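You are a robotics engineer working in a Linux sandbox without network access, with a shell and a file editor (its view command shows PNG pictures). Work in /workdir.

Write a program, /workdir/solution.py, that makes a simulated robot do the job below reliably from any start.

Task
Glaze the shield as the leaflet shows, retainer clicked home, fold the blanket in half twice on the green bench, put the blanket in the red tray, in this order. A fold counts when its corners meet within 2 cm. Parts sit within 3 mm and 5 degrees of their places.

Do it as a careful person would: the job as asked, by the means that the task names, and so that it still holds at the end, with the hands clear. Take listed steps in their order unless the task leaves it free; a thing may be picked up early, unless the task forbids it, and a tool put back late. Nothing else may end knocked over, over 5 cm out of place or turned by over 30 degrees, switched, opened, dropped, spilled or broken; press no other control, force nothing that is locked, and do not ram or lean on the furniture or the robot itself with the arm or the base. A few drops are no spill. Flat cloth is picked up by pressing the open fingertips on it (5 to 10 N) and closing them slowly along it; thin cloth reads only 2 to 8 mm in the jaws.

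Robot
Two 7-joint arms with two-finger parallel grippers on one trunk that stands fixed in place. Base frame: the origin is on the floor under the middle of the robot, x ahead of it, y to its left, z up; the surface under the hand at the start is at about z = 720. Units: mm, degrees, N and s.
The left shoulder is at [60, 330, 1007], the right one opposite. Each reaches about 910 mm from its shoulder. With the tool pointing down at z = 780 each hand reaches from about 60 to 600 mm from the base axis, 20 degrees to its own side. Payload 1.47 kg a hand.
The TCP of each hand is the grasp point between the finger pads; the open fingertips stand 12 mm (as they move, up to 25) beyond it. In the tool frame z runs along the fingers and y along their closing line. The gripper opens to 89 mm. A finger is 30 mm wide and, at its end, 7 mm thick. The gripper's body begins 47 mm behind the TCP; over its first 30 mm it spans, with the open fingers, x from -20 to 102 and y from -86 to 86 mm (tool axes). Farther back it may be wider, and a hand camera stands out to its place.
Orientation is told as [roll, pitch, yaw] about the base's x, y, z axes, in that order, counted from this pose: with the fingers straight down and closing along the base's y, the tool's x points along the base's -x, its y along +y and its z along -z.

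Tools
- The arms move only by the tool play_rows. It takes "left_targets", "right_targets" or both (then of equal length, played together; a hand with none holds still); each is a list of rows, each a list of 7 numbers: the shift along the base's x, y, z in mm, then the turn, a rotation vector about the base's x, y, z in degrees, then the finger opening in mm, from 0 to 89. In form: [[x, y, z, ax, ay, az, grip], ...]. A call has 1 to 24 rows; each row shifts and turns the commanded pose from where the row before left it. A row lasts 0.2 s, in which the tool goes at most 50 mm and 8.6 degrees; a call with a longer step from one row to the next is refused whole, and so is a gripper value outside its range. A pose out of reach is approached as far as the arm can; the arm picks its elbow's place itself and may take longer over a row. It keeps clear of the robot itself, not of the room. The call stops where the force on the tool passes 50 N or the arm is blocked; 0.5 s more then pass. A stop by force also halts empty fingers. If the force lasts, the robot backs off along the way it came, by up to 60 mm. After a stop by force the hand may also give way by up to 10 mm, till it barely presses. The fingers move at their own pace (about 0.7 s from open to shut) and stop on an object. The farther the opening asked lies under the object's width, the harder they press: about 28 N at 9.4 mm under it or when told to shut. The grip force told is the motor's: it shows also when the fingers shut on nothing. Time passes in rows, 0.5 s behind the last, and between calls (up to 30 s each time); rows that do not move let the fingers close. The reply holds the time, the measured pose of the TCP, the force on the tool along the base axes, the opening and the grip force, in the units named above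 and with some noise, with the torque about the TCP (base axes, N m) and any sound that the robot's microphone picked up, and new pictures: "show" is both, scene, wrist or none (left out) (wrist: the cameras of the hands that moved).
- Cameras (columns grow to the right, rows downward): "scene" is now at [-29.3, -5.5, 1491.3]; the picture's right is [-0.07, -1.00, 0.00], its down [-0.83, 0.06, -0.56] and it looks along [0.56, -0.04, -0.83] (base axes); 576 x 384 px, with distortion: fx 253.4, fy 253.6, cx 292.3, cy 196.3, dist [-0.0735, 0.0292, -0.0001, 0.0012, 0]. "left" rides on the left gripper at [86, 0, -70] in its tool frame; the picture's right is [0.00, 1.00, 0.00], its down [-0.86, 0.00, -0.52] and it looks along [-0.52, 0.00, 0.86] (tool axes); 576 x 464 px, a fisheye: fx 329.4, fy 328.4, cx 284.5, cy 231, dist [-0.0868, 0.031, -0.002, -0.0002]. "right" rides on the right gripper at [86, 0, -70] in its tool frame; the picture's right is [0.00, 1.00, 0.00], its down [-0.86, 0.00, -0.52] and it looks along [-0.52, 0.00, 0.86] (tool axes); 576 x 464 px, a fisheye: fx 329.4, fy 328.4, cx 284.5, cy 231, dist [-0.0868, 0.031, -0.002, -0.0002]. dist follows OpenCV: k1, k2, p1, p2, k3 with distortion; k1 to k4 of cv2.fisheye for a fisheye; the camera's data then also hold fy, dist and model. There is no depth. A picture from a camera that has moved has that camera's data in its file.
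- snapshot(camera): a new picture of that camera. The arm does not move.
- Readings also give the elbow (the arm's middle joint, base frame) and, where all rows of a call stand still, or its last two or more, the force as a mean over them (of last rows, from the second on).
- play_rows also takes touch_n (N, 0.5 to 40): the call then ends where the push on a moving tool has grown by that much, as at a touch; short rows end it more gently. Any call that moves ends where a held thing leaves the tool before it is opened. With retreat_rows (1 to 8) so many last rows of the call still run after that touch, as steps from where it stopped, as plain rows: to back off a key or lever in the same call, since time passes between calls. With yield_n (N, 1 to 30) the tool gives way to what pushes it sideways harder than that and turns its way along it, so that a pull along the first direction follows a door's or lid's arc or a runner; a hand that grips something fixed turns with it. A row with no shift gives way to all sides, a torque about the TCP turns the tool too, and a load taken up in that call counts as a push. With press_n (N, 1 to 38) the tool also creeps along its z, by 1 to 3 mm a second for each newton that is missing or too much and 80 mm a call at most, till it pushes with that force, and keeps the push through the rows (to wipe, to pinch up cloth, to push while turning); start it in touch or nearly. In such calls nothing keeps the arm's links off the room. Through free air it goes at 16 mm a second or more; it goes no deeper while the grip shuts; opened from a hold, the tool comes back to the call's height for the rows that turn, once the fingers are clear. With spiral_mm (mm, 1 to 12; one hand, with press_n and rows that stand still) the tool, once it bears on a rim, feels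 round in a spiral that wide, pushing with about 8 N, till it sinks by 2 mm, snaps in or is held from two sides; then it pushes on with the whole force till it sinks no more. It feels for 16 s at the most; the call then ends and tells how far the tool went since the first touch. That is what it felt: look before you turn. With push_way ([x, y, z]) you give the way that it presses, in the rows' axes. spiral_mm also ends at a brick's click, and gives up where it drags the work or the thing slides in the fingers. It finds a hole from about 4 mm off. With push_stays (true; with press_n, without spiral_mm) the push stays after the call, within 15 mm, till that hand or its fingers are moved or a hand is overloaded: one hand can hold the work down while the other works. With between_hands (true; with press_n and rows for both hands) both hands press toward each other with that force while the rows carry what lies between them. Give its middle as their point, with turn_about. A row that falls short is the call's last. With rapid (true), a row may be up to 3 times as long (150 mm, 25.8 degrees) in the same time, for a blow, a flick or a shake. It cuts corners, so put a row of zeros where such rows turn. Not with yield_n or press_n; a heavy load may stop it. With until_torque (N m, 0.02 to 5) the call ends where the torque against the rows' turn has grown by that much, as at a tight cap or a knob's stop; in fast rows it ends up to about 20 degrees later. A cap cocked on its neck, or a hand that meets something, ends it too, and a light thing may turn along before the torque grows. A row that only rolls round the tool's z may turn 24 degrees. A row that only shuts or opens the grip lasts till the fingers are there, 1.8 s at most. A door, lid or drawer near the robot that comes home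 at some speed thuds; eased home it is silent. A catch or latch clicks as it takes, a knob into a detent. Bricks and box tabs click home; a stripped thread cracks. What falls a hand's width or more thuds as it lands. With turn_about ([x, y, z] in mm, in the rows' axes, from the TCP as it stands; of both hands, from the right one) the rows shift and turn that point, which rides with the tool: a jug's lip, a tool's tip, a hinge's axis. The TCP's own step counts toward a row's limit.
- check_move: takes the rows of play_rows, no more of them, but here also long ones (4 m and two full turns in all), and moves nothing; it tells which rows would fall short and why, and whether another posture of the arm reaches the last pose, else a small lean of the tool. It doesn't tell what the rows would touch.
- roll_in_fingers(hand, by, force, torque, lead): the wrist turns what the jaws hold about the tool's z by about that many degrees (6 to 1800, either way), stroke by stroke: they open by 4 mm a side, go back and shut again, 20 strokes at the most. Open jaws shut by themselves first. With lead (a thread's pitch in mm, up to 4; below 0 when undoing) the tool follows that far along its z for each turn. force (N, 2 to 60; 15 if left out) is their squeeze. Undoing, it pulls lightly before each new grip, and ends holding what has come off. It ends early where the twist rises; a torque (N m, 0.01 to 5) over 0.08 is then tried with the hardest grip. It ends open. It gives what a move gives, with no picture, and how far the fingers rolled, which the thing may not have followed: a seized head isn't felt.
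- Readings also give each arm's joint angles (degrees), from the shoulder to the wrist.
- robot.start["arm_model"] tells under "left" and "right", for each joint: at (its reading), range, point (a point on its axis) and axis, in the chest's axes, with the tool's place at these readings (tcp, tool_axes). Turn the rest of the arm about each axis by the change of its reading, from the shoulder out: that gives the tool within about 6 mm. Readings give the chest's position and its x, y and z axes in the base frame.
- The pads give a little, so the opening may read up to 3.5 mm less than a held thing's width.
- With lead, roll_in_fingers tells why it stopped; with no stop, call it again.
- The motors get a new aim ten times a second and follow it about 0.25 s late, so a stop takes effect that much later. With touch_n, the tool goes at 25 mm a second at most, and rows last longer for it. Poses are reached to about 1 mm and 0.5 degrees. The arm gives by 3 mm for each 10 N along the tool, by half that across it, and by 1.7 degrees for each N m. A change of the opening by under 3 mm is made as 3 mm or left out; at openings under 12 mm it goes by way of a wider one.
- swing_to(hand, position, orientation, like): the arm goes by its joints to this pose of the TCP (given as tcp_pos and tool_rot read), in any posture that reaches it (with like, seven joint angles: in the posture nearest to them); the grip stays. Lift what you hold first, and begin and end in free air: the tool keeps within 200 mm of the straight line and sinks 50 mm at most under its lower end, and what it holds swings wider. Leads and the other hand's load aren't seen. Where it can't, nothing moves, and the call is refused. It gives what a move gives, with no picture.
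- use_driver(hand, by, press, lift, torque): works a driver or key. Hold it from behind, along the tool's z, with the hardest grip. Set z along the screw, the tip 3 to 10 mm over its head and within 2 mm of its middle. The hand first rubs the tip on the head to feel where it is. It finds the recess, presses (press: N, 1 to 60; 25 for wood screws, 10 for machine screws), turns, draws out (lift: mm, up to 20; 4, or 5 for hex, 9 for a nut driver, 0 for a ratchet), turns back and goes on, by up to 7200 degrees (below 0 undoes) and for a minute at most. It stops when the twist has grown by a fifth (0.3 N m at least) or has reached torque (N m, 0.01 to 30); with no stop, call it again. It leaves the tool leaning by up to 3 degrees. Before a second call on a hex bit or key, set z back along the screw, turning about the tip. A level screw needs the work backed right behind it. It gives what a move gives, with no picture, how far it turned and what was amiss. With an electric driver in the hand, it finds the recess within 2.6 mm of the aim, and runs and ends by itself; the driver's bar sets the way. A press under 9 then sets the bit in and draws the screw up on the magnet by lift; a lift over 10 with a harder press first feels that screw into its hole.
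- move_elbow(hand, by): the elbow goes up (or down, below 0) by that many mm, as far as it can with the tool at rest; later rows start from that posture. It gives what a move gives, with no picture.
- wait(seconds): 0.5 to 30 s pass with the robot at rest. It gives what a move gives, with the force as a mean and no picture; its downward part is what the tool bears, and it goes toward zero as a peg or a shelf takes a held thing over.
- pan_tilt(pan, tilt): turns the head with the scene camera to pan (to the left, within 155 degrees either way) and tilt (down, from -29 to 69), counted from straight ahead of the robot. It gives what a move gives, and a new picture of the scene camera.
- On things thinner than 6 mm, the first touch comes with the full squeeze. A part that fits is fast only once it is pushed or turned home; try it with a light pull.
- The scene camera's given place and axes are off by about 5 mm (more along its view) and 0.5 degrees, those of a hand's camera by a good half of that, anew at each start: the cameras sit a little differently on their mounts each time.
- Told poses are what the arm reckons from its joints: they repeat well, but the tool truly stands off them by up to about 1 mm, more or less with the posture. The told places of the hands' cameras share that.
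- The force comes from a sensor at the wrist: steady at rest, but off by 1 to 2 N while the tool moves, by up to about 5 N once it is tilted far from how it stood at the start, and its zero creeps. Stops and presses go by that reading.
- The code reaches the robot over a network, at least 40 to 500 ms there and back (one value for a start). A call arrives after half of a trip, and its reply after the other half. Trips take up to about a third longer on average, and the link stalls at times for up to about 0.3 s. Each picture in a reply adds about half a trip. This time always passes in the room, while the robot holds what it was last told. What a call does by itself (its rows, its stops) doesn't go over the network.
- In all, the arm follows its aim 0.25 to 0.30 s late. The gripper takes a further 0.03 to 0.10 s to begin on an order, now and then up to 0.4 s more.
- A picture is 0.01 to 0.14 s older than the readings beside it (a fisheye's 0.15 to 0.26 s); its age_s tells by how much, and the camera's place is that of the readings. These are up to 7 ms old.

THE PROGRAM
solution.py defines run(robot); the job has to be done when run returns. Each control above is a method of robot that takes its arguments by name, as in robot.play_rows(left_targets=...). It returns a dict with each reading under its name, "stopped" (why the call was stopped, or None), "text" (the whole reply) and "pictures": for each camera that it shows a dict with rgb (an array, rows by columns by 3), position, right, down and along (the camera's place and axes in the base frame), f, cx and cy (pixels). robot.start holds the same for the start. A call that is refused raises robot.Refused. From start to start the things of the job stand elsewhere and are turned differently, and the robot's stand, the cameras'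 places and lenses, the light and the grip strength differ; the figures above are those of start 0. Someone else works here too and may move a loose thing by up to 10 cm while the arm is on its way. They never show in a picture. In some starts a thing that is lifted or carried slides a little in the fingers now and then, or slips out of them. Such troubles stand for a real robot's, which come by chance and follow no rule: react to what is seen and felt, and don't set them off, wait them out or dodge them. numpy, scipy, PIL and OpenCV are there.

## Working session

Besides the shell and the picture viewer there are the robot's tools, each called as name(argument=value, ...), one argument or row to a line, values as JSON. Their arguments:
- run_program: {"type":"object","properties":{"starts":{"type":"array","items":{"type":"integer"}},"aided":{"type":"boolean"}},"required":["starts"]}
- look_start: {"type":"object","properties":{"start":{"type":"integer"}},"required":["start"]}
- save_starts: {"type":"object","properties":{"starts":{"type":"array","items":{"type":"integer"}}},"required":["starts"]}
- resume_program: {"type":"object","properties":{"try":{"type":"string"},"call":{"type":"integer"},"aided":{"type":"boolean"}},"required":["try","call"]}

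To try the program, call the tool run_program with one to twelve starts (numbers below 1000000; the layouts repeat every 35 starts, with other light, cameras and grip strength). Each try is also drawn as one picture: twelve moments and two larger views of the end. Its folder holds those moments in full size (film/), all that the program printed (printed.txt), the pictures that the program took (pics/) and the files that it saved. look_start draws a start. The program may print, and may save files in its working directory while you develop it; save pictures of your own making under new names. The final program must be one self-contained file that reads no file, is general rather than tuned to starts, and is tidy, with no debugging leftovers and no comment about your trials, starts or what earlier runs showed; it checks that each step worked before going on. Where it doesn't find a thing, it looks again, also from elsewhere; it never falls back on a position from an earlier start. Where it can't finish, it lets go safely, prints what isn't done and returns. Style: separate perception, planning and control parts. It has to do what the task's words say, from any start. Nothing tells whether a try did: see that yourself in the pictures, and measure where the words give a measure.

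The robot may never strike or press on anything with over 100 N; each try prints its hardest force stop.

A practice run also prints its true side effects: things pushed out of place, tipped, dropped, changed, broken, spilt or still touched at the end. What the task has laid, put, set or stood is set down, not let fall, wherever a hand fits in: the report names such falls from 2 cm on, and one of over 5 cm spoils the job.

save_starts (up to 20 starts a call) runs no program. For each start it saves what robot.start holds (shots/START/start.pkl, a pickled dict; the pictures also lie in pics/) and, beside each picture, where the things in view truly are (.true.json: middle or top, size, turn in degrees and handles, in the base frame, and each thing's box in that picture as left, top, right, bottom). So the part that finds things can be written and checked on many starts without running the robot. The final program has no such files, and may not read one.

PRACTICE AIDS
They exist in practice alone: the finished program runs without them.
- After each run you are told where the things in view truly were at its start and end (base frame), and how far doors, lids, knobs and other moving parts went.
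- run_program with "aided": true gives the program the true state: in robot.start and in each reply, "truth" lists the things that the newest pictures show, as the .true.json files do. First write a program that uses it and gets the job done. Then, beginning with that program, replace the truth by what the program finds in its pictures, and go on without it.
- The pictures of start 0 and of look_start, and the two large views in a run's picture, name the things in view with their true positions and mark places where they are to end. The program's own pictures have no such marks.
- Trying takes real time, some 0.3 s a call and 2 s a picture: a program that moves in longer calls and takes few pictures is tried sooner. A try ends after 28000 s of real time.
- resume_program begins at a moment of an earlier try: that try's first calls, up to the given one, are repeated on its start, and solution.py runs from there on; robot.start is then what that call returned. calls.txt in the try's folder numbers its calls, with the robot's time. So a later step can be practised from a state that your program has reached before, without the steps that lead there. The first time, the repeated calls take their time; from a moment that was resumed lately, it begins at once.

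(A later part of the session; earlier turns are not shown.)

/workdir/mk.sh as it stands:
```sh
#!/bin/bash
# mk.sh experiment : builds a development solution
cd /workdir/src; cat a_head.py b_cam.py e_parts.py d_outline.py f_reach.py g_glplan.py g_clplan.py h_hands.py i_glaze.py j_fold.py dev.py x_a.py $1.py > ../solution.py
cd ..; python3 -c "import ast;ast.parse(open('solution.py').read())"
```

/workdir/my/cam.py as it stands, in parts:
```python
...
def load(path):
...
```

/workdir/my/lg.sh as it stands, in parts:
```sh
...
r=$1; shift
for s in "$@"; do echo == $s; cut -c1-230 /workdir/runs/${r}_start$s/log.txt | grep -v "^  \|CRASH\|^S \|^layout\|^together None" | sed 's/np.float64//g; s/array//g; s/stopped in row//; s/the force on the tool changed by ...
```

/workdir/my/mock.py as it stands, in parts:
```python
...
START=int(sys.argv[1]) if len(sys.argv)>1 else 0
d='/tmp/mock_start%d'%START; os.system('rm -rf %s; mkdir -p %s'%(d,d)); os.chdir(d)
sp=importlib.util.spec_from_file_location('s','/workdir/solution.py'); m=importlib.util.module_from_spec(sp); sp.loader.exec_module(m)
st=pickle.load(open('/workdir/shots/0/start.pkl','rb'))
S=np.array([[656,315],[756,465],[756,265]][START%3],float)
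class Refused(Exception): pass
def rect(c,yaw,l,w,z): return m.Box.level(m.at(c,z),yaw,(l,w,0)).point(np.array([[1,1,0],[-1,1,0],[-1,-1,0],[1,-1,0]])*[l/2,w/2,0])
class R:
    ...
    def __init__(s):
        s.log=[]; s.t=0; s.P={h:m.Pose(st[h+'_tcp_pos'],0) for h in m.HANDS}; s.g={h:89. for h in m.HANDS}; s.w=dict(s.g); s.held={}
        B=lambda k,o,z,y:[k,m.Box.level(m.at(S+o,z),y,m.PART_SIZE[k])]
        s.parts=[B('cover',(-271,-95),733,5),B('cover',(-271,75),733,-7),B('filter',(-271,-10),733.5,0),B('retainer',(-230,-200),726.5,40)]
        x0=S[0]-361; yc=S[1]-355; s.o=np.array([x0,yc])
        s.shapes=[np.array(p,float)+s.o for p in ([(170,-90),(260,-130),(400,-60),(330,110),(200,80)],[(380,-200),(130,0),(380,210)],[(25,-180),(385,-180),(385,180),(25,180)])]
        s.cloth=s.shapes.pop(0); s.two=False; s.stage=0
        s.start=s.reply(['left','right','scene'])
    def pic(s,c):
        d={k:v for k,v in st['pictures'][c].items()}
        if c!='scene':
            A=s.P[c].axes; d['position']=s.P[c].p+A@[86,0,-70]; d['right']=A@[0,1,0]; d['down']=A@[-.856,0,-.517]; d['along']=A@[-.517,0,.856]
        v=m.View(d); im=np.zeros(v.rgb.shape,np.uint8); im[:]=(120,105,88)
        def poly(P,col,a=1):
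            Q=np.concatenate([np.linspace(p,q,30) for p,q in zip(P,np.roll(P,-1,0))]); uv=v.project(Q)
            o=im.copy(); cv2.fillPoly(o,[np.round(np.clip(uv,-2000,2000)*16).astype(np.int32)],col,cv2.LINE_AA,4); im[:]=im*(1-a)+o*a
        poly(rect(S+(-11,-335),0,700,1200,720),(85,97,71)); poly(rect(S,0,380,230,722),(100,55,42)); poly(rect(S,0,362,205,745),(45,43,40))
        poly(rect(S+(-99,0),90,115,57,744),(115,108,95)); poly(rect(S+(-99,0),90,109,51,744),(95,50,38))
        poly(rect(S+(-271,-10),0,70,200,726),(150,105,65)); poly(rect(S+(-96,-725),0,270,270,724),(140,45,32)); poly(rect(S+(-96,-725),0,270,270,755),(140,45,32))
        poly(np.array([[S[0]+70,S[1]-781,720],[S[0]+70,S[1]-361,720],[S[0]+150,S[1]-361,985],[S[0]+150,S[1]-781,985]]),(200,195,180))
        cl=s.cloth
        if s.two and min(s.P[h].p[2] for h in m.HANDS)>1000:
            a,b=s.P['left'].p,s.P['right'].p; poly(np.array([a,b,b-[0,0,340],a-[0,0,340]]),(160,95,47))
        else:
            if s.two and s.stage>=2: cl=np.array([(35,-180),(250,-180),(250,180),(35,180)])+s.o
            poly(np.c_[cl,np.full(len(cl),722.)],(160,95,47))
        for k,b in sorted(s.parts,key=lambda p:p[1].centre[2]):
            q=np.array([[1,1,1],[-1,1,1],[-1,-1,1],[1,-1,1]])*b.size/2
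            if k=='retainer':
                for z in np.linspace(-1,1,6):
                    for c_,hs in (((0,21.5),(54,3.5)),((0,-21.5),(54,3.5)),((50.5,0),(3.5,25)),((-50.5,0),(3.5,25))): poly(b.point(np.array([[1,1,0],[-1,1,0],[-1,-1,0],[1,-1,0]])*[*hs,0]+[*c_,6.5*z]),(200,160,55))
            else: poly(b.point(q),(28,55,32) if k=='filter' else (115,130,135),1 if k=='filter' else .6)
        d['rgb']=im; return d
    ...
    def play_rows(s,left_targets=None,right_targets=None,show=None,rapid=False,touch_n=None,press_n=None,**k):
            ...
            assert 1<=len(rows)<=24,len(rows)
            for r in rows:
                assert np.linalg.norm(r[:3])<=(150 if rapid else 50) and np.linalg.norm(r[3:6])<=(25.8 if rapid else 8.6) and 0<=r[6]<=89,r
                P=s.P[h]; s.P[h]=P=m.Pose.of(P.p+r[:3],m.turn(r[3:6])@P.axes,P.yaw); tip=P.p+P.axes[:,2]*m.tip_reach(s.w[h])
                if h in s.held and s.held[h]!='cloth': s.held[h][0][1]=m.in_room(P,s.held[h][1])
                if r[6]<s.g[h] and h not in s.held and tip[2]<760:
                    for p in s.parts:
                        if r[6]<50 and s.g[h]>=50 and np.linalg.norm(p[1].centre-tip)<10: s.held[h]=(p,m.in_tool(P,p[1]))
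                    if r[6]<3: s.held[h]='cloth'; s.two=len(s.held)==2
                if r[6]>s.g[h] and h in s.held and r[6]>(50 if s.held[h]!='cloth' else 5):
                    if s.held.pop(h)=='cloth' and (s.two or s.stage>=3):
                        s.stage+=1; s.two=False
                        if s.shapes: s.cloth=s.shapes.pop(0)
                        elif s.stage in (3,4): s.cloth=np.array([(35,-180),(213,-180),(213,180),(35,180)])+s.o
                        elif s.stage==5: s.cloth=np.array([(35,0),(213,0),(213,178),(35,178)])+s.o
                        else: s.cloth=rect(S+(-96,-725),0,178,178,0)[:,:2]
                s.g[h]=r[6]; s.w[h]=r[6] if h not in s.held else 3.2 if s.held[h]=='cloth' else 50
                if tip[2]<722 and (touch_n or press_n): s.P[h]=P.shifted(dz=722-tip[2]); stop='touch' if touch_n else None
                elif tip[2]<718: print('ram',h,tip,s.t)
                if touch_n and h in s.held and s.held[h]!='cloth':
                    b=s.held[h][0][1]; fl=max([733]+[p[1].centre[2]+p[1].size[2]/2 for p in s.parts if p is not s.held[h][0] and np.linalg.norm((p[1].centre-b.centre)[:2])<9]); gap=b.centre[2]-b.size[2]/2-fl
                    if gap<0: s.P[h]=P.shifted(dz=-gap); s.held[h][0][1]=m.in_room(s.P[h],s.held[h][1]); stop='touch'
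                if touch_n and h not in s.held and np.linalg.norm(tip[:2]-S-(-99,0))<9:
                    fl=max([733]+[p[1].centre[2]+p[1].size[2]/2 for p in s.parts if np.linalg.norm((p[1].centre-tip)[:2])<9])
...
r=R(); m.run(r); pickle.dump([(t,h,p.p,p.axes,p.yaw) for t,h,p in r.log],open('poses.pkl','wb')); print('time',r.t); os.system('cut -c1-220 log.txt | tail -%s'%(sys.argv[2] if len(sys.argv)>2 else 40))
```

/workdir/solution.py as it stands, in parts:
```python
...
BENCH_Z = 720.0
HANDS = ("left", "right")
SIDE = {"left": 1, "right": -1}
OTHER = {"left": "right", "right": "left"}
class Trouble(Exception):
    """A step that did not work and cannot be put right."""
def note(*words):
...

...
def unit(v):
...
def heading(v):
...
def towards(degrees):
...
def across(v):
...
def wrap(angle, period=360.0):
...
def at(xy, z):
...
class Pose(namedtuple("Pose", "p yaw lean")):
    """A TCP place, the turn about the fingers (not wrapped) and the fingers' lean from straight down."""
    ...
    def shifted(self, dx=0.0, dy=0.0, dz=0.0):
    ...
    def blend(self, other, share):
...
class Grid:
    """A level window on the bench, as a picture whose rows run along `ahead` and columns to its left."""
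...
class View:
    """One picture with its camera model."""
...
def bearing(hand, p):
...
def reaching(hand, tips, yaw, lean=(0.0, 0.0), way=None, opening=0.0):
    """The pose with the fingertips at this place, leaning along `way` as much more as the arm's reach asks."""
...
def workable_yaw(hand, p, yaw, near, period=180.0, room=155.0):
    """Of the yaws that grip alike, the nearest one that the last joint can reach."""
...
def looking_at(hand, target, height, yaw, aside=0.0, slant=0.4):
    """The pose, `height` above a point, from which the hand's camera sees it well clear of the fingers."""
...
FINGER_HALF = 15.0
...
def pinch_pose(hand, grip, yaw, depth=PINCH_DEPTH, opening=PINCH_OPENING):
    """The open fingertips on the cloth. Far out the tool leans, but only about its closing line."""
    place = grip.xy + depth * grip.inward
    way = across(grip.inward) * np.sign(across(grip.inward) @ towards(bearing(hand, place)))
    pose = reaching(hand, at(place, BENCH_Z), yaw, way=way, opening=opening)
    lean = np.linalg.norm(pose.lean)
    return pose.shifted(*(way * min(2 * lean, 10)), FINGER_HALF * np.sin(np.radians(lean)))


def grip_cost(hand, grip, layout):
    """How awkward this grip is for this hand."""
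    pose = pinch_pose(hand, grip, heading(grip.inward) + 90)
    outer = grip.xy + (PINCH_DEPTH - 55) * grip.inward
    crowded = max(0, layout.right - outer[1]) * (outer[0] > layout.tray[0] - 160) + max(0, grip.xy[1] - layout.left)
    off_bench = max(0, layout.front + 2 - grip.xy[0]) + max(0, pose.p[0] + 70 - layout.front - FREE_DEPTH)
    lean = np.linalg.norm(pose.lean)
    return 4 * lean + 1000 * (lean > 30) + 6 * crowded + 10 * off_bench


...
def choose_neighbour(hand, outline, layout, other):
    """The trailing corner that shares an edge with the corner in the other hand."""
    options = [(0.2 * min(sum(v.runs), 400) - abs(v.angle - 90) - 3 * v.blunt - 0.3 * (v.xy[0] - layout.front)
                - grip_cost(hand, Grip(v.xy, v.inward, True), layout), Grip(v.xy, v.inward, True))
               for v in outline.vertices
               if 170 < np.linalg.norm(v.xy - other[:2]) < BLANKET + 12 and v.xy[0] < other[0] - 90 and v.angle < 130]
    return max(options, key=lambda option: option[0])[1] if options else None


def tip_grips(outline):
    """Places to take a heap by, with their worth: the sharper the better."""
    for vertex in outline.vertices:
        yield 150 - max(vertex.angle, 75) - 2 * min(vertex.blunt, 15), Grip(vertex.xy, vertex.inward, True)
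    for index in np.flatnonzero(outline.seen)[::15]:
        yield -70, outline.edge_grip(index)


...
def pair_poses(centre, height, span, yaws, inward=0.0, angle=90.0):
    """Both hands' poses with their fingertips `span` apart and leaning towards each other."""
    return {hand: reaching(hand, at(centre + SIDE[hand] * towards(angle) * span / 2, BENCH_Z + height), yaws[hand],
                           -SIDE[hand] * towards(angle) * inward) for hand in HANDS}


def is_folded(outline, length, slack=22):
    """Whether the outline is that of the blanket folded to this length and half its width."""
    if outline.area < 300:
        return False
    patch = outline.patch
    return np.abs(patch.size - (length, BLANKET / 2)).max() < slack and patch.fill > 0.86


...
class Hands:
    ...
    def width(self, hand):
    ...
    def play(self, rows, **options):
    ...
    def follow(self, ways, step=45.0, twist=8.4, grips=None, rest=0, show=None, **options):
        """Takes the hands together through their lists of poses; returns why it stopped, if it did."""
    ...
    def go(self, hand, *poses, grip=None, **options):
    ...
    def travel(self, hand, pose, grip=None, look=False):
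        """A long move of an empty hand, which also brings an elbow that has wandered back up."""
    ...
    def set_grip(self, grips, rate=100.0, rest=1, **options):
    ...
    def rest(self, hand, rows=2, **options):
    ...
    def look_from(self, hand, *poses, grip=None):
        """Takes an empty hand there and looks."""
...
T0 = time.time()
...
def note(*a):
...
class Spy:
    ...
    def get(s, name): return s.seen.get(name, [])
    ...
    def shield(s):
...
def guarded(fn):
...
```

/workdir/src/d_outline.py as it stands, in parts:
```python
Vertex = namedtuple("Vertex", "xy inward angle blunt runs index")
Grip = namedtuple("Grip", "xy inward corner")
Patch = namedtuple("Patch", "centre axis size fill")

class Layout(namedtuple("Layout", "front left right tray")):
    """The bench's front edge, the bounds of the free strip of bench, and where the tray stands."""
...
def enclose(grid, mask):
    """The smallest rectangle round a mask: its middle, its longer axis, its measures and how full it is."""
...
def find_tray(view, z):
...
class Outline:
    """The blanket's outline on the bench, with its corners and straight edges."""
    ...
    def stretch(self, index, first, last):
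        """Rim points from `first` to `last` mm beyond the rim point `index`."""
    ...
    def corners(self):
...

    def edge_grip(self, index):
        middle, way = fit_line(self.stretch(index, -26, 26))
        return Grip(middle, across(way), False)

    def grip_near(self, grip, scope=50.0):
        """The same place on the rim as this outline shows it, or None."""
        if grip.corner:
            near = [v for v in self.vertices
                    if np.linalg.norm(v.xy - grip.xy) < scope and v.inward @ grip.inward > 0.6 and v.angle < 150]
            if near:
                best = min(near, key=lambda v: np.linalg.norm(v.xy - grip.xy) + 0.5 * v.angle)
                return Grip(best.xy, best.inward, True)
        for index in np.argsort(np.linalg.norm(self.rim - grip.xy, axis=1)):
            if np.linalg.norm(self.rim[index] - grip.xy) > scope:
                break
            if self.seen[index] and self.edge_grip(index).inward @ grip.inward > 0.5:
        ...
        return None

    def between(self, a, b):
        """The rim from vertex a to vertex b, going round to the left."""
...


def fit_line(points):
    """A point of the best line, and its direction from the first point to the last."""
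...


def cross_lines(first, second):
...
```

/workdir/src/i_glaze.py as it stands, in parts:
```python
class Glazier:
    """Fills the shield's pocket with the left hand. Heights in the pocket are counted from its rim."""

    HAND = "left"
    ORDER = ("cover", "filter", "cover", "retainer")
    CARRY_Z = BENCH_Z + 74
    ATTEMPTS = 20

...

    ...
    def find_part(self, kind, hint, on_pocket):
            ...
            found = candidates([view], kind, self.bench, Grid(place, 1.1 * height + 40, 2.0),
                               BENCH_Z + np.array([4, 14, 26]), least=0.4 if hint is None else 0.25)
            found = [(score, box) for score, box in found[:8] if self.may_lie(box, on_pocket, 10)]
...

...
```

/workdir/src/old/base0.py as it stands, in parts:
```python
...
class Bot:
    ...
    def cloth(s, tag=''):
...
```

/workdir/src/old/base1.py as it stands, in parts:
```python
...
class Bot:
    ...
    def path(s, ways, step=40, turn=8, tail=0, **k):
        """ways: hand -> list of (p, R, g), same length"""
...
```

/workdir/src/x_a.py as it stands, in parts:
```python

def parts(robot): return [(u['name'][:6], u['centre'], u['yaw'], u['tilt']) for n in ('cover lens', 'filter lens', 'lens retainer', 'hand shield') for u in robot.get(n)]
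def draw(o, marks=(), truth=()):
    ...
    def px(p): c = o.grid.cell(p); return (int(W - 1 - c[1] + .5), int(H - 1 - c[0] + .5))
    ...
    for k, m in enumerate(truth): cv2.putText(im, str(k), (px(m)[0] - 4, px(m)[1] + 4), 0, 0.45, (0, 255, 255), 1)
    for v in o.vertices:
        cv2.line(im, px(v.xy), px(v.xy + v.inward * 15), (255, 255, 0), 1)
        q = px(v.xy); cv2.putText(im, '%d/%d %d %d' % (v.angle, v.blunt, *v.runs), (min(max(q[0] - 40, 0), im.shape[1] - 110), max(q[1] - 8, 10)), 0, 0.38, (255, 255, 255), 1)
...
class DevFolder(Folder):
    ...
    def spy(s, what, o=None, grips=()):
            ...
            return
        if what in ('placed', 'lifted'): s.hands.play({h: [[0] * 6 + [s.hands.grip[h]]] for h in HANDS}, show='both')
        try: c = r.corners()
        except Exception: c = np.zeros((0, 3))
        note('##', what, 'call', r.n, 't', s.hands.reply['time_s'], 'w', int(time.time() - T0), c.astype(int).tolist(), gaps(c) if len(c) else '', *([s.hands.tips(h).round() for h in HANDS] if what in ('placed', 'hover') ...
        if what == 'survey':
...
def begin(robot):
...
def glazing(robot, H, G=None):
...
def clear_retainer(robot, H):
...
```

```bash
cd /workdir; sed -i 's/CARRY_Z = BENCH_Z + 74/CARRY_Z = BENCH_Z + 78/' src/i_glaze.py
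python3 - <<'E'
p='/workdir/src/d_outline.py'; s=open(p).read()
s=s.replace('''Grip = namedtuple("Grip", "xy inward corner")
''','''Grip = namedtuple("Grip", "xy inward kind")
End = namedtuple("End", "corners sides cuts")
''')
s=s.replace('''    def edge_grip(self, index):
        middle, way = fit_line(self.stretch(index, -26, 26))
        return Grip(middle, across(way), False)
''','''    def edge_grip(self, index, kind="edge"):
        middle, way = fit_line(self.stretch(index, -26, 26))
        return Grip(middle, across(way), kind)
''').replace("if grip.corner:",'if grip.kind == "corner":').replace("Grip(best.xy, best.inward, True)",'Grip(best.xy, best.inward, "corner")')
a=s.index('    def between('); b=s.index('def fit_line')
s=s[:a]+'''    def end(self, way):
        """The straight edge that faces this way: where it meets the sides, how they run, what the corners lack."""
        def outermost(angle):
            depth = self.rim @ towards(angle)
            return np.flatnonzero(self.seen & (depth > np.percentile(depth, 96) - 7))

        angle = max(way + np.arange(-36, 37), key=lambda angle: len(outermost(angle)))
        on_edge = outermost(angle)
        if len(on_edge) * self.SPACING < 150:
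            return None
        along = self.rim[on_edge] @ across(towards(angle))
        edge, found = fit_line(self.rim[on_edge[np.argsort(along)]]), []
        for index, step in ((on_edge[along.argmin()], -1), (on_edge[along.argmax()], 1)):
            beyond = self.stretch(index, 0, 400 * step)
            depth = np.maximum.accumulate((edge[0] - beyond) @ across(-edge[1]))
            points = beyond[(depth > 62) & (depth < 170)]
            if len(points) < 30:
                return None
            side = fit_line(points)
            if np.abs((points - side[0]) @ across(side[1])).max() > 7 or abs(side[1] @ edge[1]) > 0.3:
                return None
            corner = cross_lines(edge, side)
            found.append((corner, side[1], np.linalg.norm(self.rim - corner, axis=1).min()))
        found.sort(key=lambda entry: -entry[0][1])
        return End(*(dict(zip(HANDS, column)) for column in zip(*found)))


'''+s[b:]
open(p,'w').write(s)
E
cat > src/g_clplan.py <<'E'


BLANKET = 388.0
PINCH_OPENING = 45.0
PINCH_DEPTHS = {"corner": 32.0, "edge": 32.0, "side": 16.0}
HANG_YAWS = {"left": 90.0, "right": -90.0}
FREE_DEPTH = 430.0
HEM = 56.0


def closing_yaw(hand, grip, near):
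    """A side is pinched along its edge, a corner or a heap's edge across it."""
    return workable_yaw(hand, grip.xy, heading(grip.inward) + 90 * (grip.kind != "side"), near, room=165)


def pinch_pose(hand, grip, yaw, deeper=0.0, opening=PINCH_OPENING):
    """The open fingertips on the cloth. Far out the tool leans, but only about its closing line."""
    place = grip.xy + (PINCH_DEPTHS[grip.kind] + deeper) * grip.inward
    way = towards(yaw) * np.sign(towards(yaw) @ towards(bearing(hand, place)))
    pose = reaching(hand, at(place, BENCH_Z), yaw, way=way, opening=opening)
    lean = np.linalg.norm(pose.lean)
    return pose.shifted(*(way * min(2 * lean, 10)), FINGER_HALF * np.sin(np.radians(lean)))


def grip_cost(hand, grip, layout):
    """How awkward this grip is for this hand."""
    pose = pinch_pose(hand, grip, closing_yaw(hand, grip, 0))
    outer = grip.xy - 23 * grip.inward * (grip.kind != "side")
    crowded = max(0, layout.right - outer[1]) * (outer[0] > layout.tray[0] - 160) + max(0, grip.xy[1] - layout.left)
    off_bench = max(0, layout.front + 2 - grip.xy[0]) + max(0, pose.p[0] + 70 - layout.front - FREE_DEPTH)
    lean = np.linalg.norm(pose.lean)
    return 4 * lean + 1000 * (lean > 30) + 6 * crowded + 10 * off_bench


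def choose_neighbour(hand, outline, layout, other):
    """The trailing corner that shares an edge with the corner in the other hand."""
    options = [(0.2 * min(sum(v.runs), 400) - abs(v.angle - 90) - 3 * v.blunt - 0.3 * (v.xy[0] - layout.front)
                - grip_cost(hand, Grip(v.xy, v.inward, "corner"), layout), Grip(v.xy, v.inward, "corner"))
               for v in outline.vertices
               if 170 < np.linalg.norm(v.xy - other[:2]) < BLANKET + 12 and v.xy[0] < other[0] - 90 and v.angle < 130]
    return max(options, key=lambda option: option[0])[1] if options else None


def tip_grips(outline):
    """Places to take a heap by, with their worth: the sharper the better."""
    for vertex in outline.vertices:
        yield 150 - max(vertex.angle, 75) - 2 * min(vertex.blunt, 15), Grip(vertex.xy, vertex.inward, "corner")
    for index in np.flatnonzero(outline.seen)[::15]:
        yield -70, outline.edge_grip(index)


def choose_tip(outline, layout, dice):
    options = [(worth + dice() - grip_cost(hand, grip, layout) + 0.05 * SIDE[hand] * (grip.xy - outline.centre)[1],
                hand, grip) for worth, grip in tip_grips(outline) for hand in HANDS]
    return max(options, key=lambda option: option[0])[1:] if options else None


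def choose_far_tip(hand, outline, layout, other):
    options = [(0.3 * worth + np.linalg.norm(grip.xy - other[:2]) - grip_cost(hand, grip, layout), grip)
               for worth, grip in tip_grips(outline) if np.linalg.norm(grip.xy - other[:2]) > 200]
    return max(options, key=lambda option: option[0])[1] if options else None


def width_of(end):
    return 0.0 if end is None else float(np.linalg.norm(end.corners["left"] - end.corners["right"]))


def inward_of(end, hand):
    """The way along the end from this hand's corner to the other one."""
    return unit(end.corners[OTHER[hand]] - end.corners[hand])


def side_grips(end, distance):
    """Grips on both side edges, this far from the end."""
    return {hand: Grip(end.corners[hand] + distance * end.sides[hand], -SIDE[hand] * across(end.sides[hand]), "side")
            for hand in HANDS}


def is_whole(end, layout):
    """Whether this near end has about the blanket's width, and the hands can get at its sides."""
    return (width_of(end) > BLANKET - 35
            and all(grip_cost(hand, grip, layout) < 200 for hand, grip in side_grips(end, HEM).items()))


def middle_grips(outline):
    """The middles of both sides, if the blanket lies open with all four corners out."""
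    near, far = outline.end(180), outline.end(0)
    if near is None or far is None:
        return None
    lengths = [width_of(near), width_of(far), *(np.linalg.norm(far.corners[h] - near.corners[h]) for h in HANDS)]
    note("square", np.array(lengths), np.array([*near.cuts.values(), *far.cuts.values()]))
    if np.abs(np.array(lengths) - BLANKET).max() > 15 or max(*near.cuts.values(), *far.cuts.values()) > 11:
        return None
    return {hand: grip._replace(xy=(near.corners[hand] + far.corners[hand]) / 2)
            for hand, grip in side_grips(near, BLANKET / 2).items()}


def sweep_path(hand, end):
    """A stroke along the diagonal and out over the corner, just clear of the flat cloth."""
    corner, inward = end.corners[hand], unit(end.sides[hand] + inward_of(end, hand))
    yaw = workable_yaw(hand, corner, heading(inward) + 90, HANG_YAWS[hand])
    lean = reaching(hand, at(corner, BENCH_Z), yaw).lean
    low = BENCH_Z + 4.5 + FINGER_HALF * np.sin(np.radians(np.linalg.norm(lean)))
    return [reaching(hand, at(corner + inside * inward, low + height), yaw, lean)
            for inside, height in ((72, 70), (68, 0), (2, 0), (0, 70))]


def pair_poses(centre, height, span, yaws, inward=0.0, angle=90.0):
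    """Both hands' poses with their fingertips `span` apart and leaning towards each other."""
    return {hand: reaching(hand, at(centre + SIDE[hand] * towards(angle) * span / 2, BENCH_Z + height), yaws[hand],
                           -SIDE[hand] * towards(angle) * inward) for hand in HANDS}


def tandem_poses(far, centre, height, span, angle=0.0, opening=0.0):
    """One hand behind the other, the cameras turned away from each other and the fingers closing sideways."""
    way = towards(angle)
    lead = reaching(far, at(centre + way * span / 2, BENCH_Z + height), 180 * SIDE[far] + angle, way=way,
                    opening=opening)
    return {far: lead, OTHER[far]: reaching(OTHER[far], at(centre - way * span / 2, BENCH_Z + height), angle,
                                            0.85 * lead.lean, way, opening)}


def is_folded(outline, length, slack=22):
    """Whether the outline is that of the blanket folded to this length and half its width."""
    if outline.area < 300:
        return False
    patch = outline.patch
    return np.abs(patch.size - (length, BLANKET / 2)).max() < slack and patch.fill > 0.86
E
cat > src/j_fold.py <<'E'


class Folder:
    """Spreads the blanket, folds it twice and lays it in the tray."""

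    TURNS = 12
    UNTWIST = 1
    TOGETHER = 1

    def __init__(self, hands):
        self.hands, self.layout = hands, None
        self.random = np.random.default_rng(0)

    def spy(self, *a):
        pass

    def holding(self, *hands):
        return all(0.9 < self.hands.width(hand) < 25 and self.hands.grip[hand] < 1 for hand in hands or HANDS)

    def overview(self, place, hand=None, height=455.0):
        """A picture from high above the bench, by the camera of the nearer hand if none is named."""
        if hand is None:
            hand = "left" if place[1] > 0 else "right"
            if self.layout is not None:
                self.park(OTHER[hand])
        place = at(np.add(place, (86, 0)), BENCH_Z + height)
        yaw = SIDE[hand] * max(0, SIDE[hand] * bearing(hand, place) + 20)
        return self.hands.travel(hand, reaching(hand, place, yaw), grip=PINCH_OPENING, look=True)

    def find_layout(self):
        for place in ((290, 0), (240, -200), (240, 150)):
            self.layout = find_layout(self.overview(place))
            if self.layout is not None:
                self.layout = find_layout(self.overview(self.layout.place(10))) or self.layout
                note("layout", self.layout)
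                return
        raise Trouble("the bench's edge and the tray were not found")

    def park(self, hand):
        pose = Pose(at(self.layout.place(110, 340 * SIDE[hand]), BENCH_Z + 230), 90 * SIDE[hand])
        if np.linalg.norm(self.hands.pose(hand).p - pose.p) > 10:
            self.hands.travel(hand, pose, grip=PINCH_OPENING)

    def survey(self, depth=40.0, height=455.0):
        for aside in (0, -200, 200):
            view = self.overview(self.layout.place(depth, aside), height=height)
            outline = Outline(view, Grid(self.layout.place(230, aside), (290, 380), 1.5), self.layout)
            if outline.area > 8000:
                self.spy("survey", outline)
                return outline
        raise Trouble("the blanket was not found")

    def look_at(self, hand, place, yaw, height=150.0, half=110.0):
        view = self.hands.look_from(hand, looking_at(hand, at(place, BENCH_Z), height, yaw, slant=0.25),
                                    grip=PINCH_OPENING)
        return Outline(view, Grid(place, half, half / 110), self.layout)

    def together(self, *steps, **options):
        """Takes both hands through these pairs of poses; tells whether both still hold the blanket."""
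        stopped = self.hands.follow({hand: [step[hand] for step in steps] for hand in HANDS}, **options)
        note("together", stopped and stopped[:70], [self.hands.width(h) for h in HANDS])
        return self.holding()

    def approach(self, poses, grip):
        """Brings the empty hands to these poses over the blanket, the higher one last."""
        for hand in sorted(poses, key=lambda hand: self.hands.pose(hand).p[2], reverse=True):
            self.hands.travel(hand, poses[hand], grip=grip)

    def pinch(self, hand, grip, yaw, tries=3):
        """Looks at a place on the rim and pinches it up; tells whether that worked."""
        for attempt in range(tries):
            grip = self.look_at(hand, grip.xy + 8 * grip.inward, yaw).grip_near(grip)
            if grip is None:
                break
            yaw += wrap(heading(grip.inward) + 90 - yaw, 180)
            if self.close_on({hand: pinch_pose(hand, grip, yaw, 4 * attempt)}):
                return True
        return False

    def close_on(self, poses, opening=PINCH_OPENING, press=7, lift=28):
        """Presses the open fingertips on the cloth and closes them slowly along it."""
        hands = self.hands
        hands.follow({hand: [pose.shifted(dz=70), pose.shifted(dz=16)] for hand, pose in poses.items()},
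                     grips=dict.fromkeys(poses, opening), step=35)
        if all(np.linalg.norm(hands.pose(hand).p - pose.shifted(dz=16).p) < 12 for hand, pose in poses.items()):
            hands.follow({hand: [pose.shifted(dz=-6)] for hand, pose in poses.items()}, step=5, touch_n=3)
            widths = [opening] * 4 * (len(poses) - 1) + [*np.linspace(opening, 0, 4)[1:]]
            leaning = any(np.linalg.norm(pose.lean) > 5 for pose in poses.values())
            hands.play({hand: [[0] * 6 + [width] for width in widths] for hand in poses}, press_n=press,
                       **({"push_way": [0, 0, -1]} if leaning else {}))
            hands.follow({hand: [hands.pose(hand).shifted(dz=lift)] for hand in poses}, step=15)
        note("pinch", [(hand, pose.p.round().tolist(), pose.lean.round().tolist(), hands.width(hand)) for hand, pose in poses.items()])
        missed = [hand for hand in poses if not self.holding(hand) or hands.width(hand) < 1.4]
        if missed:
            self.let_go(*missed)
        return not missed

    def let_go(self, *hands):
        self.hands.set_grip({hand: PINCH_OPENING for hand in hands}, rate=25, rest=0)
        poses = {hand: self.hands.pose(hand) for hand in hands}
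        self.hands.follow({hand: [reaching(hand, at(self.hands.tips(hand), max(pose.p[2] + 20, BENCH_Z + 130)), pose.yaw,
                                           pose.lean * (len(hands) > 1))] for hand, pose in poses.items()})

    def free_hands(self):
        """Opens the hands that are shut on nothing; returns those that hold the blanket."""
        for hand in HANDS:
            if not self.holding(hand) and self.hands.grip[hand] < PINCH_OPENING:
                self.let_go(hand)
        return [hand for hand in HANDS if self.holding(hand)]

    def take_tip(self, dice):
        choice = choose_tip(self.survey(10), self.layout, dice)
        if choice is not None:
            hand, grip = choice
            self.park(OTHER[hand])
            self.pinch(hand, grip, closing_yaw(hand, grip, HANG_YAWS[hand]))

    def draw_out(self, holder):
        """Lifts the blanket by one hand and draws it out on the bench; returns the end that trails."""
        hands, free, side = self.hands, OTHER[holder], SIDE[holder]
        self.park(free)
        way = [(self.layout.place(200, -90 * side), 230), (self.layout.place(190, -140 * side), 420),
               (self.layout.place(190, 190 * side), 140)]
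        hands.go(holder, *(reaching(holder, at(place, BENCH_Z + height), 90 * side) for place, height in way))
        if not self.holding(holder):
            return None
        outline = self.look_at(free, self.layout.place(190, -90 * side), -90 * side, 240, 200)
        return choose_far_tip(free, outline, self.layout, hands.tips(holder))

    def hang(self, height, yaws, lean, reach):
        """Lifts the blanket clear of the bench and draws it taut; returns the hands' distance, or None."""
        hands, goal = self.hands, self.layout.place(130)
        tips = {hand: hands.tips(hand) for hand in HANDS}
        line, centre = (tips["left"] - tips["right"])[:2], (tips["left"] + tips["right"])[:2] / 2
        span, start = max(np.linalg.norm(line) - 8, 170), {hand: hands.pose(hand).yaw for hand in HANDS}
        steps = [pair_poses(centre + share * (goal - centre), rise * height, span,
                            {hand: start[hand] + share * (yaws[hand] - start[hand]) for hand in HANDS},
                            lean * (1 + share) / 2, heading(line) + share * wrap(90 - heading(line)))
                 for share, rise in ((0.15, 0.4), (0.55, 0.75), (1.0, 1.0))]
        if not (self.together(*steps) and self.together(pair_poses(goal, height, min(span + reach, 440), yaws, lean),
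                                                         step=5, touch_n=3)):
            return None
        span = np.linalg.norm(hands.tips("left") - hands.tips("right"))
        note("stretched", span)
        return span - 8

    def sway(self, span, yaws, *way, **options):
        """Takes the hanging blanket along a way given as depth on the bench, height and inward lean."""
        return self.together(*(pair_poses(self.layout.place(depth), height, span, yaws, lean)
                               for depth, height, lean in way), **options)

    def spread(self):
        """Goes from corner to corner of the blanket till a whole edge trails; returns that end."""
        hands, draped = self.hands, False
        for turn in range(self.TURNS):
            self.spy("turn")
            holders = self.free_hands()
            if not holders:
                self.take_tip(lambda: self.random.uniform(0, 8 * turn))
                draped = False
                continue
            holder, free, grip = holders[0], OTHER[holders[0]], None
            if draped:
                view = self.overview(self.layout.place(20, 60 * SIDE[free]), free, 370)
                outline = Outline(view, Grid(self.layout.place(200), (250, 300), 1.25), self.layout)
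                end = outline.end(180)
                grip = choose_neighbour(free, outline, self.layout, hands.tips(holder))
                self.spy("survey", outline, [] if grip is None else [grip])
                note("end", width_of(end))
                if is_whole(end, self.layout):
                    self.let_go(holder)
                    return end
            yaws = {**HANG_YAWS, holder: HANG_YAWS[holder] * (1 if grip is None or not self.UNTWIST else 3)}
            keeper, grip = (holder, self.draw_out(holder)) if grip is None else (free, grip)
            draped = False
            if grip is not None and self.pinch(free, grip, closing_yaw(free, grip, HANG_YAWS[free])):
                span = self.hang(390, yaws, 30, 130)
                draped = span and self.sway(span, yaws, (-55, 390, 30), (-55, 240, 30), (60, 180, 30), (345, 120, 25),
                                            (375, 30, 12))
                if draped:
                    self.let_go(OTHER[keeper])
        raise Trouble("the blanket could not be spread")

    def take_sides(self, grips):
        """Pinches up a ridge on both side edges at once."""
        for _ in range(2):
            poses = {hand: pinch_pose(hand, grips[hand], closing_yaw(hand, grips[hand], HANG_YAWS[hand]))
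                     for hand in HANDS if not self.holding(hand)}
            self.approach({hand: pose.shifted(dz=110) for hand, pose in poses.items()}, PINCH_OPENING)
            if self.close_on(poses) if self.TOGETHER else all(self.close_on({h: poses[h]}, lift=8) for h in poses):
                return True
        return False

    def sweep(self, end):
        """Lays down the tips of an end's corners, which a pinch may have left standing."""
        paths = {hand: sweep_path(hand, end) for hand in HANDS}
        self.approach({hand: path[0].shifted(dz=30) for hand, path in paths.items()}, 0.0)
        self.hands.follow(paths, step=22)
        self.spy("swept")

    def pull(self, place, shift):
        """Slides the blanket along under the shut fingertips of the nearer hand."""
        hands, hand = self.hands, "left" if place[1] > 0 else "right"
        yaw = 180 * SIDE[hand]
        goal = reaching(hand, at(place + shift, BENCH_Z + 4), yaw)
        pose = goal.shifted(*-shift)
        self.park(OTHER[hand])
        hands.travel(hand, pose.shifted(dz=90), grip=0.0)
        hands.go(hand, pose.shifted(dz=16))
        hands.go(hand, pose.shifted(dz=-10), step=5, touch_n=3)
        hands.go(hand, hands.pose(hand).shifted(*shift), step=14, press_n=5)
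        hands.go(hand, hands.pose(hand).shifted(dz=90))

    def lay_open(self, end):
        """Hangs the blanket up by its near end and lays it down towards the robot, the hem over the bench's edge."""
        span = self.take_sides(side_grips(end, HEM)) and self.hang(350, HANG_YAWS, 6, 40)
        if not (span and self.sway(span, HANG_YAWS, (300, 350, 6), (345, 330, 6), (150, 170, 6), (-12, 52, 0),
                                   (-12, 10, 0))):
            return
        self.let_go(*HANDS)
        far = self.survey().end(0)
        if far is not None:
            self.sweep(far)
        self.pull(self.layout.place(225), np.array([102.0, 0.0]))
        near = self.survey().end(180)
        if near is not None:
            self.sweep(near)

    def turn_over(self, end):
        """Hangs the blanket up by its near end and draws it over the bench's edge, the other side up."""
        span = self.take_sides(side_grips(end, HEM)) and self.hang(350, HANG_YAWS, 6, 40)
        if span and self.sway(span, HANG_YAWS, (-55, 350, 6), (-55, 220, 6), (60, 160, 6), (310, 100, 6), (345, 15, 0)):
            self.let_go(*HANDS)

    def flatten(self):
        """Lays the blanket out with all four corners showing; returns the middles of its sides."""
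        end, laid = None, False
        for _ in range(8):
            self.spy("turn")
            if not is_whole(end, self.layout):
                end, laid = self.spread(), False
            (self.turn_over if laid else self.lay_open)(end)
            end, laid = None, not laid
            if not self.free_hands():
                outline = self.survey()
                grips, end = middle_grips(outline), outline.end(180)
                if grips is not None:
                    return grips
        raise Trouble("the blanket could not be laid flat")

    def first_fold(self, grips):
        """Lifts the blanket by the middles of its sides and draws both halves over the bench's edge."""
        span = self.take_sides(grips) and self.hang(225, HANG_YAWS, 4, 40)
        if span and self.sway(span, HANG_YAWS, (-55, 225, 4), (-55, 140, 4), (40, 100, 4), (190, 50, 0), (205, 10, 0)):
            self.spy("placed")
            self.let_go(*HANDS)

    def second_fold(self, strip, style=0):
        """Lifts the strip by the middles of its long edges and lays both halves down sideways."""
        hands, far = self.hands, "left" if self.layout.middle > 0 else "right"
        near, angle, span = OTHER[far], wrap(heading(strip.axis) - 90, 180), strip.size[1] - 36
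        poses = tandem_poses(far, strip.centre, 0, span, angle, PINCH_OPENING)
        self.park(near)
        hands.travel(far, poses[far].shifted(dz=110), grip=PINCH_OPENING)
        hands.travel(near, poses[near].shifted(-40, 0, 110), grip=PINCH_OPENING)
        if style < 2:
            held = self.close_on(poses, press=(7, 22)[style])
        else:
            held = self.close_on({far: poses[far]}, lift=(25, 55)[style - 2])
            self.spy("tent")
            held = held and self.close_on({near: poses[near].shifted(dx=(2, 8)[style - 2])}, 60)
        self.spy("gripped")
        if not held:
            return
        span = np.linalg.norm((hands.tips(far) - hands.tips(near))[:2])
        depth = max(strip.centre[0] - self.layout.front, 135)
        if not self.together(tandem_poses(far, strip.centre, 110, span, angle),
                             tandem_poses(far, self.layout.place(depth, 100), 225, span), step=35):
            return
        self.spy("lifted")
        if self.together(*(tandem_poses(far, self.layout.place(depth, aside), height, span)
                           for aside, height in ((110, 205), (80, 165), (-40, 70), (-105, 30), (-115, 12))), step=35):
            self.spy("placed")
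            self.let_go(*HANDS)

    def stow(self, packet, inside=12.0, opening=66.0, scoop=8.0):
        """Takes the folded blanket by its spine and lays it in the tray."""
        hands = self.hands
        self.park("left")
        grid, red = find_tray(hands.look_from("right", looking_at("right", at(self.layout.tray, BENCH_Z), 380, -90, slant=0.2)),
                              BENCH_Z + 35)
        tray = enclose(grid, red)
        note("tray", tray)
        axis = towards(90 + wrap(heading(packet.axis), 90))
        spine = Grip(packet.centre - axis * packet.size[int(abs(packet.axis @ axis) < 0.7)] / 2, axis, "edge")
        yaw = closing_yaw("right", spine, -180)
        grip = self.look_at("right", spine.xy, yaw).grip_near(spine, 30) or spine
        pose = reaching("right", at(grip.xy + inside * axis, BENCH_Z + 4), yaw, scoop * axis, opening=opening)
        if not self.close_on({"right": pose}, opening):
            return False
        way = towards(90 + wrap(heading(tray.axis), 90))
        yaw += heading(way) - heading(axis)
        hands.go("right", reaching("right", at(grip.xy + 70 * axis, BENCH_Z + 150), yaw),
                 reaching("right", at(grip.xy + 70 * axis, BENCH_Z + 240), yaw), step=30)
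        self.spy("lifted")
        hands.go("right", *(reaching("right", at(tray.centre + way * aside, BENCH_Z + height), yaw)
                            for aside, height in ((105, 240), (100, 180), (-45, 55), (-70, 18))), step=30)
        self.spy("placed")
        self.let_go("right")
        return True
E
python3 - <<'E'
p='/workdir/src/x_a.py'; s=open(p).read()
s=s.replace("if what in ('placed', 'lifted'): s.hands.play({h: [[0] * 6 + [s.hands.grip[h]]] for h in HANDS}, show='both')","if what in ('placed', 'lifted', 'tent', 'gripped'): s.hands.play({h: [[0] * 6 + [s.hands.grip[h]]] for h in HANDS}, show='both')")
s=s.replace("if what in ('placed', 'hover')","if what in ('placed', 'lifted')")
s=s.replace("    for v in o.vertices:\n","""    for w in (0, 180):
        e = o.end(w) if o.area > 8000 else None
        for h in (HANDS if e else ()): cv2.drawMarker(im, px(e.corners[h]), (0, 255, 0), cv2.MARKER_CROSS, 12, 1)
    for v in o.vertices:
""")
open(p,'w').write(s)
E
cat > src/x_13.py <<'E'

class Dropper(Glazier):
    """drops parts on purpose at random points of the carry"""
    R = np.random.default_rng(max(START, 0)); left = 0
    def convey(s, held, centre, yaw, **o):
        H = s.hands
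        if 'show' in o and s.left > 0:
            s.left -= 1; real = H.follow; f = s.R.uniform(0, 1) ** 1.5 * 3.6
            def cut(ways, **k):
                w = [H.pose('left')] + list(ways['left']); n = int(f)
                return real({'left': w[1:n + 1] + [w[n].blend(w[n + 1], f - n)]}, step=35)
            H.follow = cut; Glazier.convey(s, held, centre, yaw); del H.follow
            H.set_grip({'left': 57}); H.rest('left', show='wrist'); note('FORCED', round(f, 1), H.robot.n, 'w', int(time.time() - T0)); return
        Glazier.convey(s, held, centre, yaw, **o)
    def measure_part(s, kind, box):
        p = Glazier.measure_part(s, kind, box); r = s.hands.robot
        ts = r.get({'retainer': 'lens retainer'}.get(kind, kind + ' lens'))
        if ts:
            t = min(ts, key=lambda t: np.linalg.norm(np.array(t['centre']) - box.centre)); note('TRUE', r.n, np.array(t['centre']) - at(r.shield(), 0), t['yaw'], t['tilt'], 'shield', [(np.array(u['centre'][:2]) - r.shield(), u['yaw']) for u in r.get('hand shield')])
        return p
    def fit_part(s, kind, floor):
        s.left = s.DROPS if time.time() - T0 < 1500 else 0
        if time.time() - T0 > 2100: raise Trouble('time')
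        return Glazier.fit_part(s, kind, floor)
    def find_part(s, *a):
        if time.time() - T0 > 2300: raise Trouble('time')
        return Glazier.find_part(s, *a)
def experiment(robot):
    H = begin(robot)
    if START >= 100:
        G = Dropper(H); G.DROPS = 3; return glazing(robot, H, G)
    clear_retainer(robot, H); F = DevFolder(H); F.LIMIT = 1750; F.UNTWIST = START % 2; F.TOGETHER = START % 4 < 3; F.find_layout()
    F.first_fold(F.flatten())
    o = F.survey(30, 380)
    if not is_folded(o, BLANKET, 45) or time.time() - T0 > 2300: return
    F.second_fold(o.patch, START // 2 % 4)
    if F.free_hands(): return
    o = F.survey(30, 380)
    if is_folded(o, BLANKET / 2, 50) and time.time() - T0 < 2500:
        F.stow(o.patch); F.look_at('right', F.layout.tray, -90, 250); F.spy('end')
run = guarded(experiment)
E
./mk.sh x_13; cat > my/t9.py <<'E'
import sys,json,cv2,numpy as np,glob,os,re
os.chdir('/tmp'); exec(open('/workdir/solution.py').read())
for s in (1,2,3,4,6,8,9,10):
    m=re.search(r'layout Layout\((.*)\)',open('/workdir/runs/011_start%d/log.txt'%s).read())[1].replace('np.float64','').replace('array','np.array'); m=re.sub(r'\[ *([-\d.]+),? +([-\d.]+) *\]',r'[\1,\2]',m); L=eval('Layout(%s)'%m); out=[]
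    for f in sorted(glob.glob('/workdir/runs/011_start%d/o/*.png'%s))[1:]:
        n=f[-7:-4]; g=glob.glob('/workdir/runs/011_start%d/v/%s_*.json'%(s,n))[0]; d=json.load(open(g)); d['rgb']=cv2.imread(g[:-4]+'png')[...,::-1]
        o=Outline(View(d),Grid(L.place(200),(250,300),1.25),L); e=o.end(180)
        out.append('%s:%s'%(n,'-' if e is None else '%d(%d,%d)%s'%(width_of(e),*e.cuts.values(),'W' if is_whole(e,L) else '')))
    print(s,' '.join(out))
E
python3 my/t9.py
```

```text
1 031:- 042:346(6,3) 085:- 096:243(6,8) 108:364(8,4)W
2 031:- 042:403(4,32)W 053:394(3,8)W 079:- 105:253(2,9) 116:335(5,4)
3 030:- 049:400(13,8)W 060:344(14,2) 072:406(10,19)W
4 030:- 042:397(7,21)W 053:393(1,37)W 065:403(19,21)W 077:393(5,11)W 089:396(12,11)W 101:336(6,5) 120:396(10,5)W
6 032:- 043:327(3,61) 070:- 082:255(5,5) 093:380(1,10)W 105:405(10,25)W 117:355(3,1)W 141:360(10,3)W 160:-
8 031:- 049:264(5,4) 060:399(4,17)W 086:- 098:266(3,24) 109:394(5,14)W
9 031:- 042:395(3,19)W 053:398(2,15)W 079:- 091:312(6,13) 102:393(3,15)W
10 030:- 041:- 052:402(5,22)W 078:- 090:- 101:-
```

```bash
cd /workdir; sed -i 's/^BLANKET = 388.0/BLANKET = 391.0/; s/width_of(end) > BLANKET - 35/width_of(end) > BLANKET - 18/' src/g_clplan.py
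sed -i 's/\[(25,-180),(385,-180),(385,180),(25,180)\]/[(15,-195),(405,-195),(405,195),(15,195)]/' my/mock.py
python3 - <<'E'
s=open('/workdir/my/mock.py').read()
s=s.replace("""                        elif s.stage in (3,4): s.cloth=np.array([(35,-180),(213,-180),(213,180),(35,180)])+s.o
                        elif s.stage==5: s.cloth=np.array([(35,0),(213,0),(213,178),(35,178)])+s.o
                        else: s.cloth=rect(S+(-96,-725),0,178,178,0)[:,:2]""","""                        elif s.stage==3: pass
                        elif s.stage==4: s.cloth=np.array([(35,-195),(230,-195),(230,195),(35,195)])+s.o
                        elif s.stage==5: s.cloth=np.array([(35,-140),(230,-140),(230,55),(35,55)])+s.o
                        else: s.cloth=rect(S+(-96,-725),0,195,195,0)[:,:2]""")
s=s.replace("            if s.two and s.stage>=2: cl=np.array([(35,-180),(250,-180),(250,180),(35,180)])+s.o\n","")
s=s.replace("if r[6]<3: s.held[h]='cloth'","if r[6]<3 and press_n: s.held[h]='cloth'").replace("(s.two or s.stage>=3)","(s.two or s.stage>=5)").replace("2+r[6]","r[6]")
s=s.replace("S=np.array([[656,315],[756,465],[756,265]][START%3],float)","S=np.array([[656,315],[756,465],[706,265]][START%3],float)")
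open('/workdir/my/mock.py','w').write(s)
E
./mk.sh x_13; for s in 1 2; do python3 my/mock.py $s 60 | grep -v "^together None\|^## swept" | cut -c1-170 | tail -32; done
```

```text
S [756. 465.]
layout Layout(front=np.float64(395.99999999999994), left=np.float64(351.0000000000002), right=np.float64(-128.99999999999977), tray=array([ 675., -279.]))
## survey call 12 t 24.20 w 0 [[0, 0, 0], [0, 0, 0], [0, 0, 0], [0, 0, 0]] [0, 0, 0, 0, 0, 0] [228.4 220.2] 0.76
pinch [('left', [710.0, 192.0, 743.0], [0.0, 0.0], 3.2)]
pinch [('right', [654.0, 12.0, 743.0], [0.0, 0.0], 3.2)]
stretched 419.19
## survey call 30 t 64.60 w 1 [[0, 0, 0], [0, 0, 0], [0, 0, 0], [0, 0, 0]] [0, 0, 0, 0, 0, 0] [323.2 320.2] 0.51
end 0.00
pinch [('right', [557.0, 110.0, 743.0], [0.0, 0.0], 3.2)]
stretched 419.19
## survey call 41 t 92.90 w 1 [[0, 0, 0], [0, 0, 0], [0, 0, 0], [0, 0, 0]] [0, 0, 0, 0, 0, 0] [395.  393.8] 0.99
end 391.25
pinch [('left', [466.0, 289.0, 743.0], [0.0, 0.0], 3.2), ('right', [465.0, -70.0, 743.0], [0.0, 0.0], 3.2)]
stretched 391.30
## survey call 56 t 119.60 w 1 [[0, 0, 0], [0, 0, 0], [0, 0, 0], [0, 0, 0]] [0, 0, 0, 0, 0, 0] [394.5 394.5] 0.99
## survey call 66 t 139.60 w 1 [[0, 0, 0], [0, 0, 0], [0, 0, 0], [0, 0, 0]] [0, 0, 0, 0, 0, 0] [394.5 393. ] 1.00
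## survey call 75 t 154.50 w 2 [[0, 0, 0], [0, 0, 0], [0, 0, 0], [0, 0, 0]] [0, 0, 0, 0, 0, 0] [394.5 393. ] 1.00
square [391.5 391.5 390.8 391.2] [1.7 1.8 0.8 0.8]
pinch [('left', [605.0, 290.0, 743.0], [0.0, 0.0], 3.2), ('right', [605.0, -69.0, 743.0], [0.0, 0.0], 3.2)]
stretched 391.49
## placed call 85 t 172.30 w 2 [[0, 0, 0], [0, 0, 0], [0, 0, 0], [0, 0, 0]] [0, 0, 0, 0, 0, 0] [601. 303. 730.] [601. -81. 730.]
## survey call 89 t 178.30 w 2 [[0, 0, 0], [0, 0, 0], [0, 0, 0], [0, 0, 0]] [0, 0, 0, 0, 0, 0] [393. 198.] 1.00
pinch [('left', [609.0, 110.0, 743.0], [0.0, 0.0], 3.2), ('right', [447.0, 110.0, 743.0], [0.0, 0.0], 3.2)]
## gripped call 96 t 189.80 w 2 [[0, 0, 0], [0, 0, 0], [0, 0, 0], [0, 0, 0]] [0, 0, 0, 0, 0, 0]
## lifted call 98 t 193.00 w 2 [[0, 0, 0], [0, 0, 0], [0, 0, 0], [0, 0, 0]] [0, 0, 0, 0, 0, 0] [612. 211. 945.] [450. 211. 945.]
## placed call 100 t 197.00 w 2 [[0, 0, 0], [0, 0, 0], [0, 0, 0], [0, 0, 0]] [0, 0, 0, 0, 0, 0] [612.  -4. 732.] [450.  -4. 732.]
## survey call 104 t 204.20 w 3 [[0, 0, 0], [0, 0, 0], [0, 0, 0], [0, 0, 0]] [0, 0, 0, 0, 0, 0] [201.  109.5] 0.99
time 204.19999999999993
S [706. 265.]
layout Layout(front=np.float64(344.99999999999994), left=np.float64(153.0), right=np.float64(-330.0), tray=array([ 624. , -478.5]))
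## survey call 12 t 23.20 w 0 [[0, 0, 0], [0, 0, 0], [0, 0, 0], [0, 0, 0]] [0, 0, 0, 0, 0, 0] [227.9 220.3] 0.76
pinch [('left', [660.0, -8.0, 743.0], [0.0, 0.0], 3.2)]
pinch [('right', [604.0, -188.0, 743.0], [0.0, 0.0], 3.2)]
stretched 419.49
## survey call 31 t 64.90 w 1 [[0, 0, 0], [0, 0, 0], [0, 0, 0], [0, 0, 0]] [0, 0, 0, 0, 0, 0] [326.6 315.3] 0.51
end 0.00
pinch [('right', [507.0, -90.0, 743.0], [0.0, 0.0], 3.2)]
stretched 418.79
## survey call 42 t 89.20 w 1 [[0, 0, 0], [0, 0, 0], [0, 0, 0], [0, 0, 0]] [0, 0, 0, 0, 0, 0] [395.  393.8] 0.99
end 391.25
pinch [('left', [415.0, 89.0, 743.0], [0.0, 0.0], 3.2), ('right', [415.0, -270.0, 743.0], [0.0, 0.0], 3.2)]
stretched 391.10
## survey call 57 t 116.10 w 1 [[0, 0, 0], [0, 0, 0], [0, 0, 0], [0, 0, 0]] [0, 0, 0, 0, 0, 0] [394.5 394.5] 0.99
## survey call 67 t 136.10 w 1 [[0, 0, 0], [0, 0, 0], [0, 0, 0], [0, 0, 0]] [0, 0, 0, 0, 0, 0] [394.5 394.5] 0.99
## survey call 76 t 151.20 w 2 [[0, 0, 0], [0, 0, 0], [0, 0, 0], [0, 0, 0]] [0, 0, 0, 0, 0, 0] [394.5 394.5] 0.99
square [391.5 392.3 391.8 392.1] [1.6 1.7 2.5 2.5]
pinch [('left', [555.0, 89.0, 743.0], [0.0, 0.0], 3.2), ('right', [556.0, -270.0, 743.0], [0.0, 0.0], 3.2)]
stretched 391.89
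## placed call 86 t 169.00 w 2 [[0, 0, 0], [0, 0, 0], [0, 0, 0], [0, 0, 0]] [0, 0, 0, 0, 0, 0] [550. 104. 730.] [ 550. -280.  730.]
## survey call 90 t 175.00 w 2 [[0, 0, 0], [0, 0, 0], [0, 0, 0], [0, 0, 0]] [0, 0, 0, 0, 0, 0] [393.  199.5] 0.99
pinch [('right', [559.0, -91.0, 743.0], [0.0, 0.0], 3.2), ('left', [396.0, -91.0, 743.0], [0.0, 0.0], 3.2)]
## gripped call 97 t 186.50 w 2 [[0, 0, 0], [0, 0, 0], [0, 0, 0], [0, 0, 0]] [0, 0, 0, 0, 0, 0]
## lifted call 99 t 189.70 w 2 [[0, 0, 0], [0, 0, 0], [0, 0, 0], [0, 0, 0]] [0, 0, 0, 0, 0, 0] [398.  12. 945.] [562.  12. 945.]
## placed call 101 t 193.70 w 2 [[0, 0, 0], [0, 0, 0], [0, 0, 0], [0, 0, 0]] [0, 0, 0, 0, 0, 0] [ 398. -204.  732.] [ 562. -204.  732.]
## survey call 105 t 201.30 w 3 [[0, 0, 0], [0, 0, 0], [0, 0, 0], [0, 0, 0]] [0, 0, 0, 0, 0, 0] [199.5 108. ] 1.00
time 201.29999999999993
```

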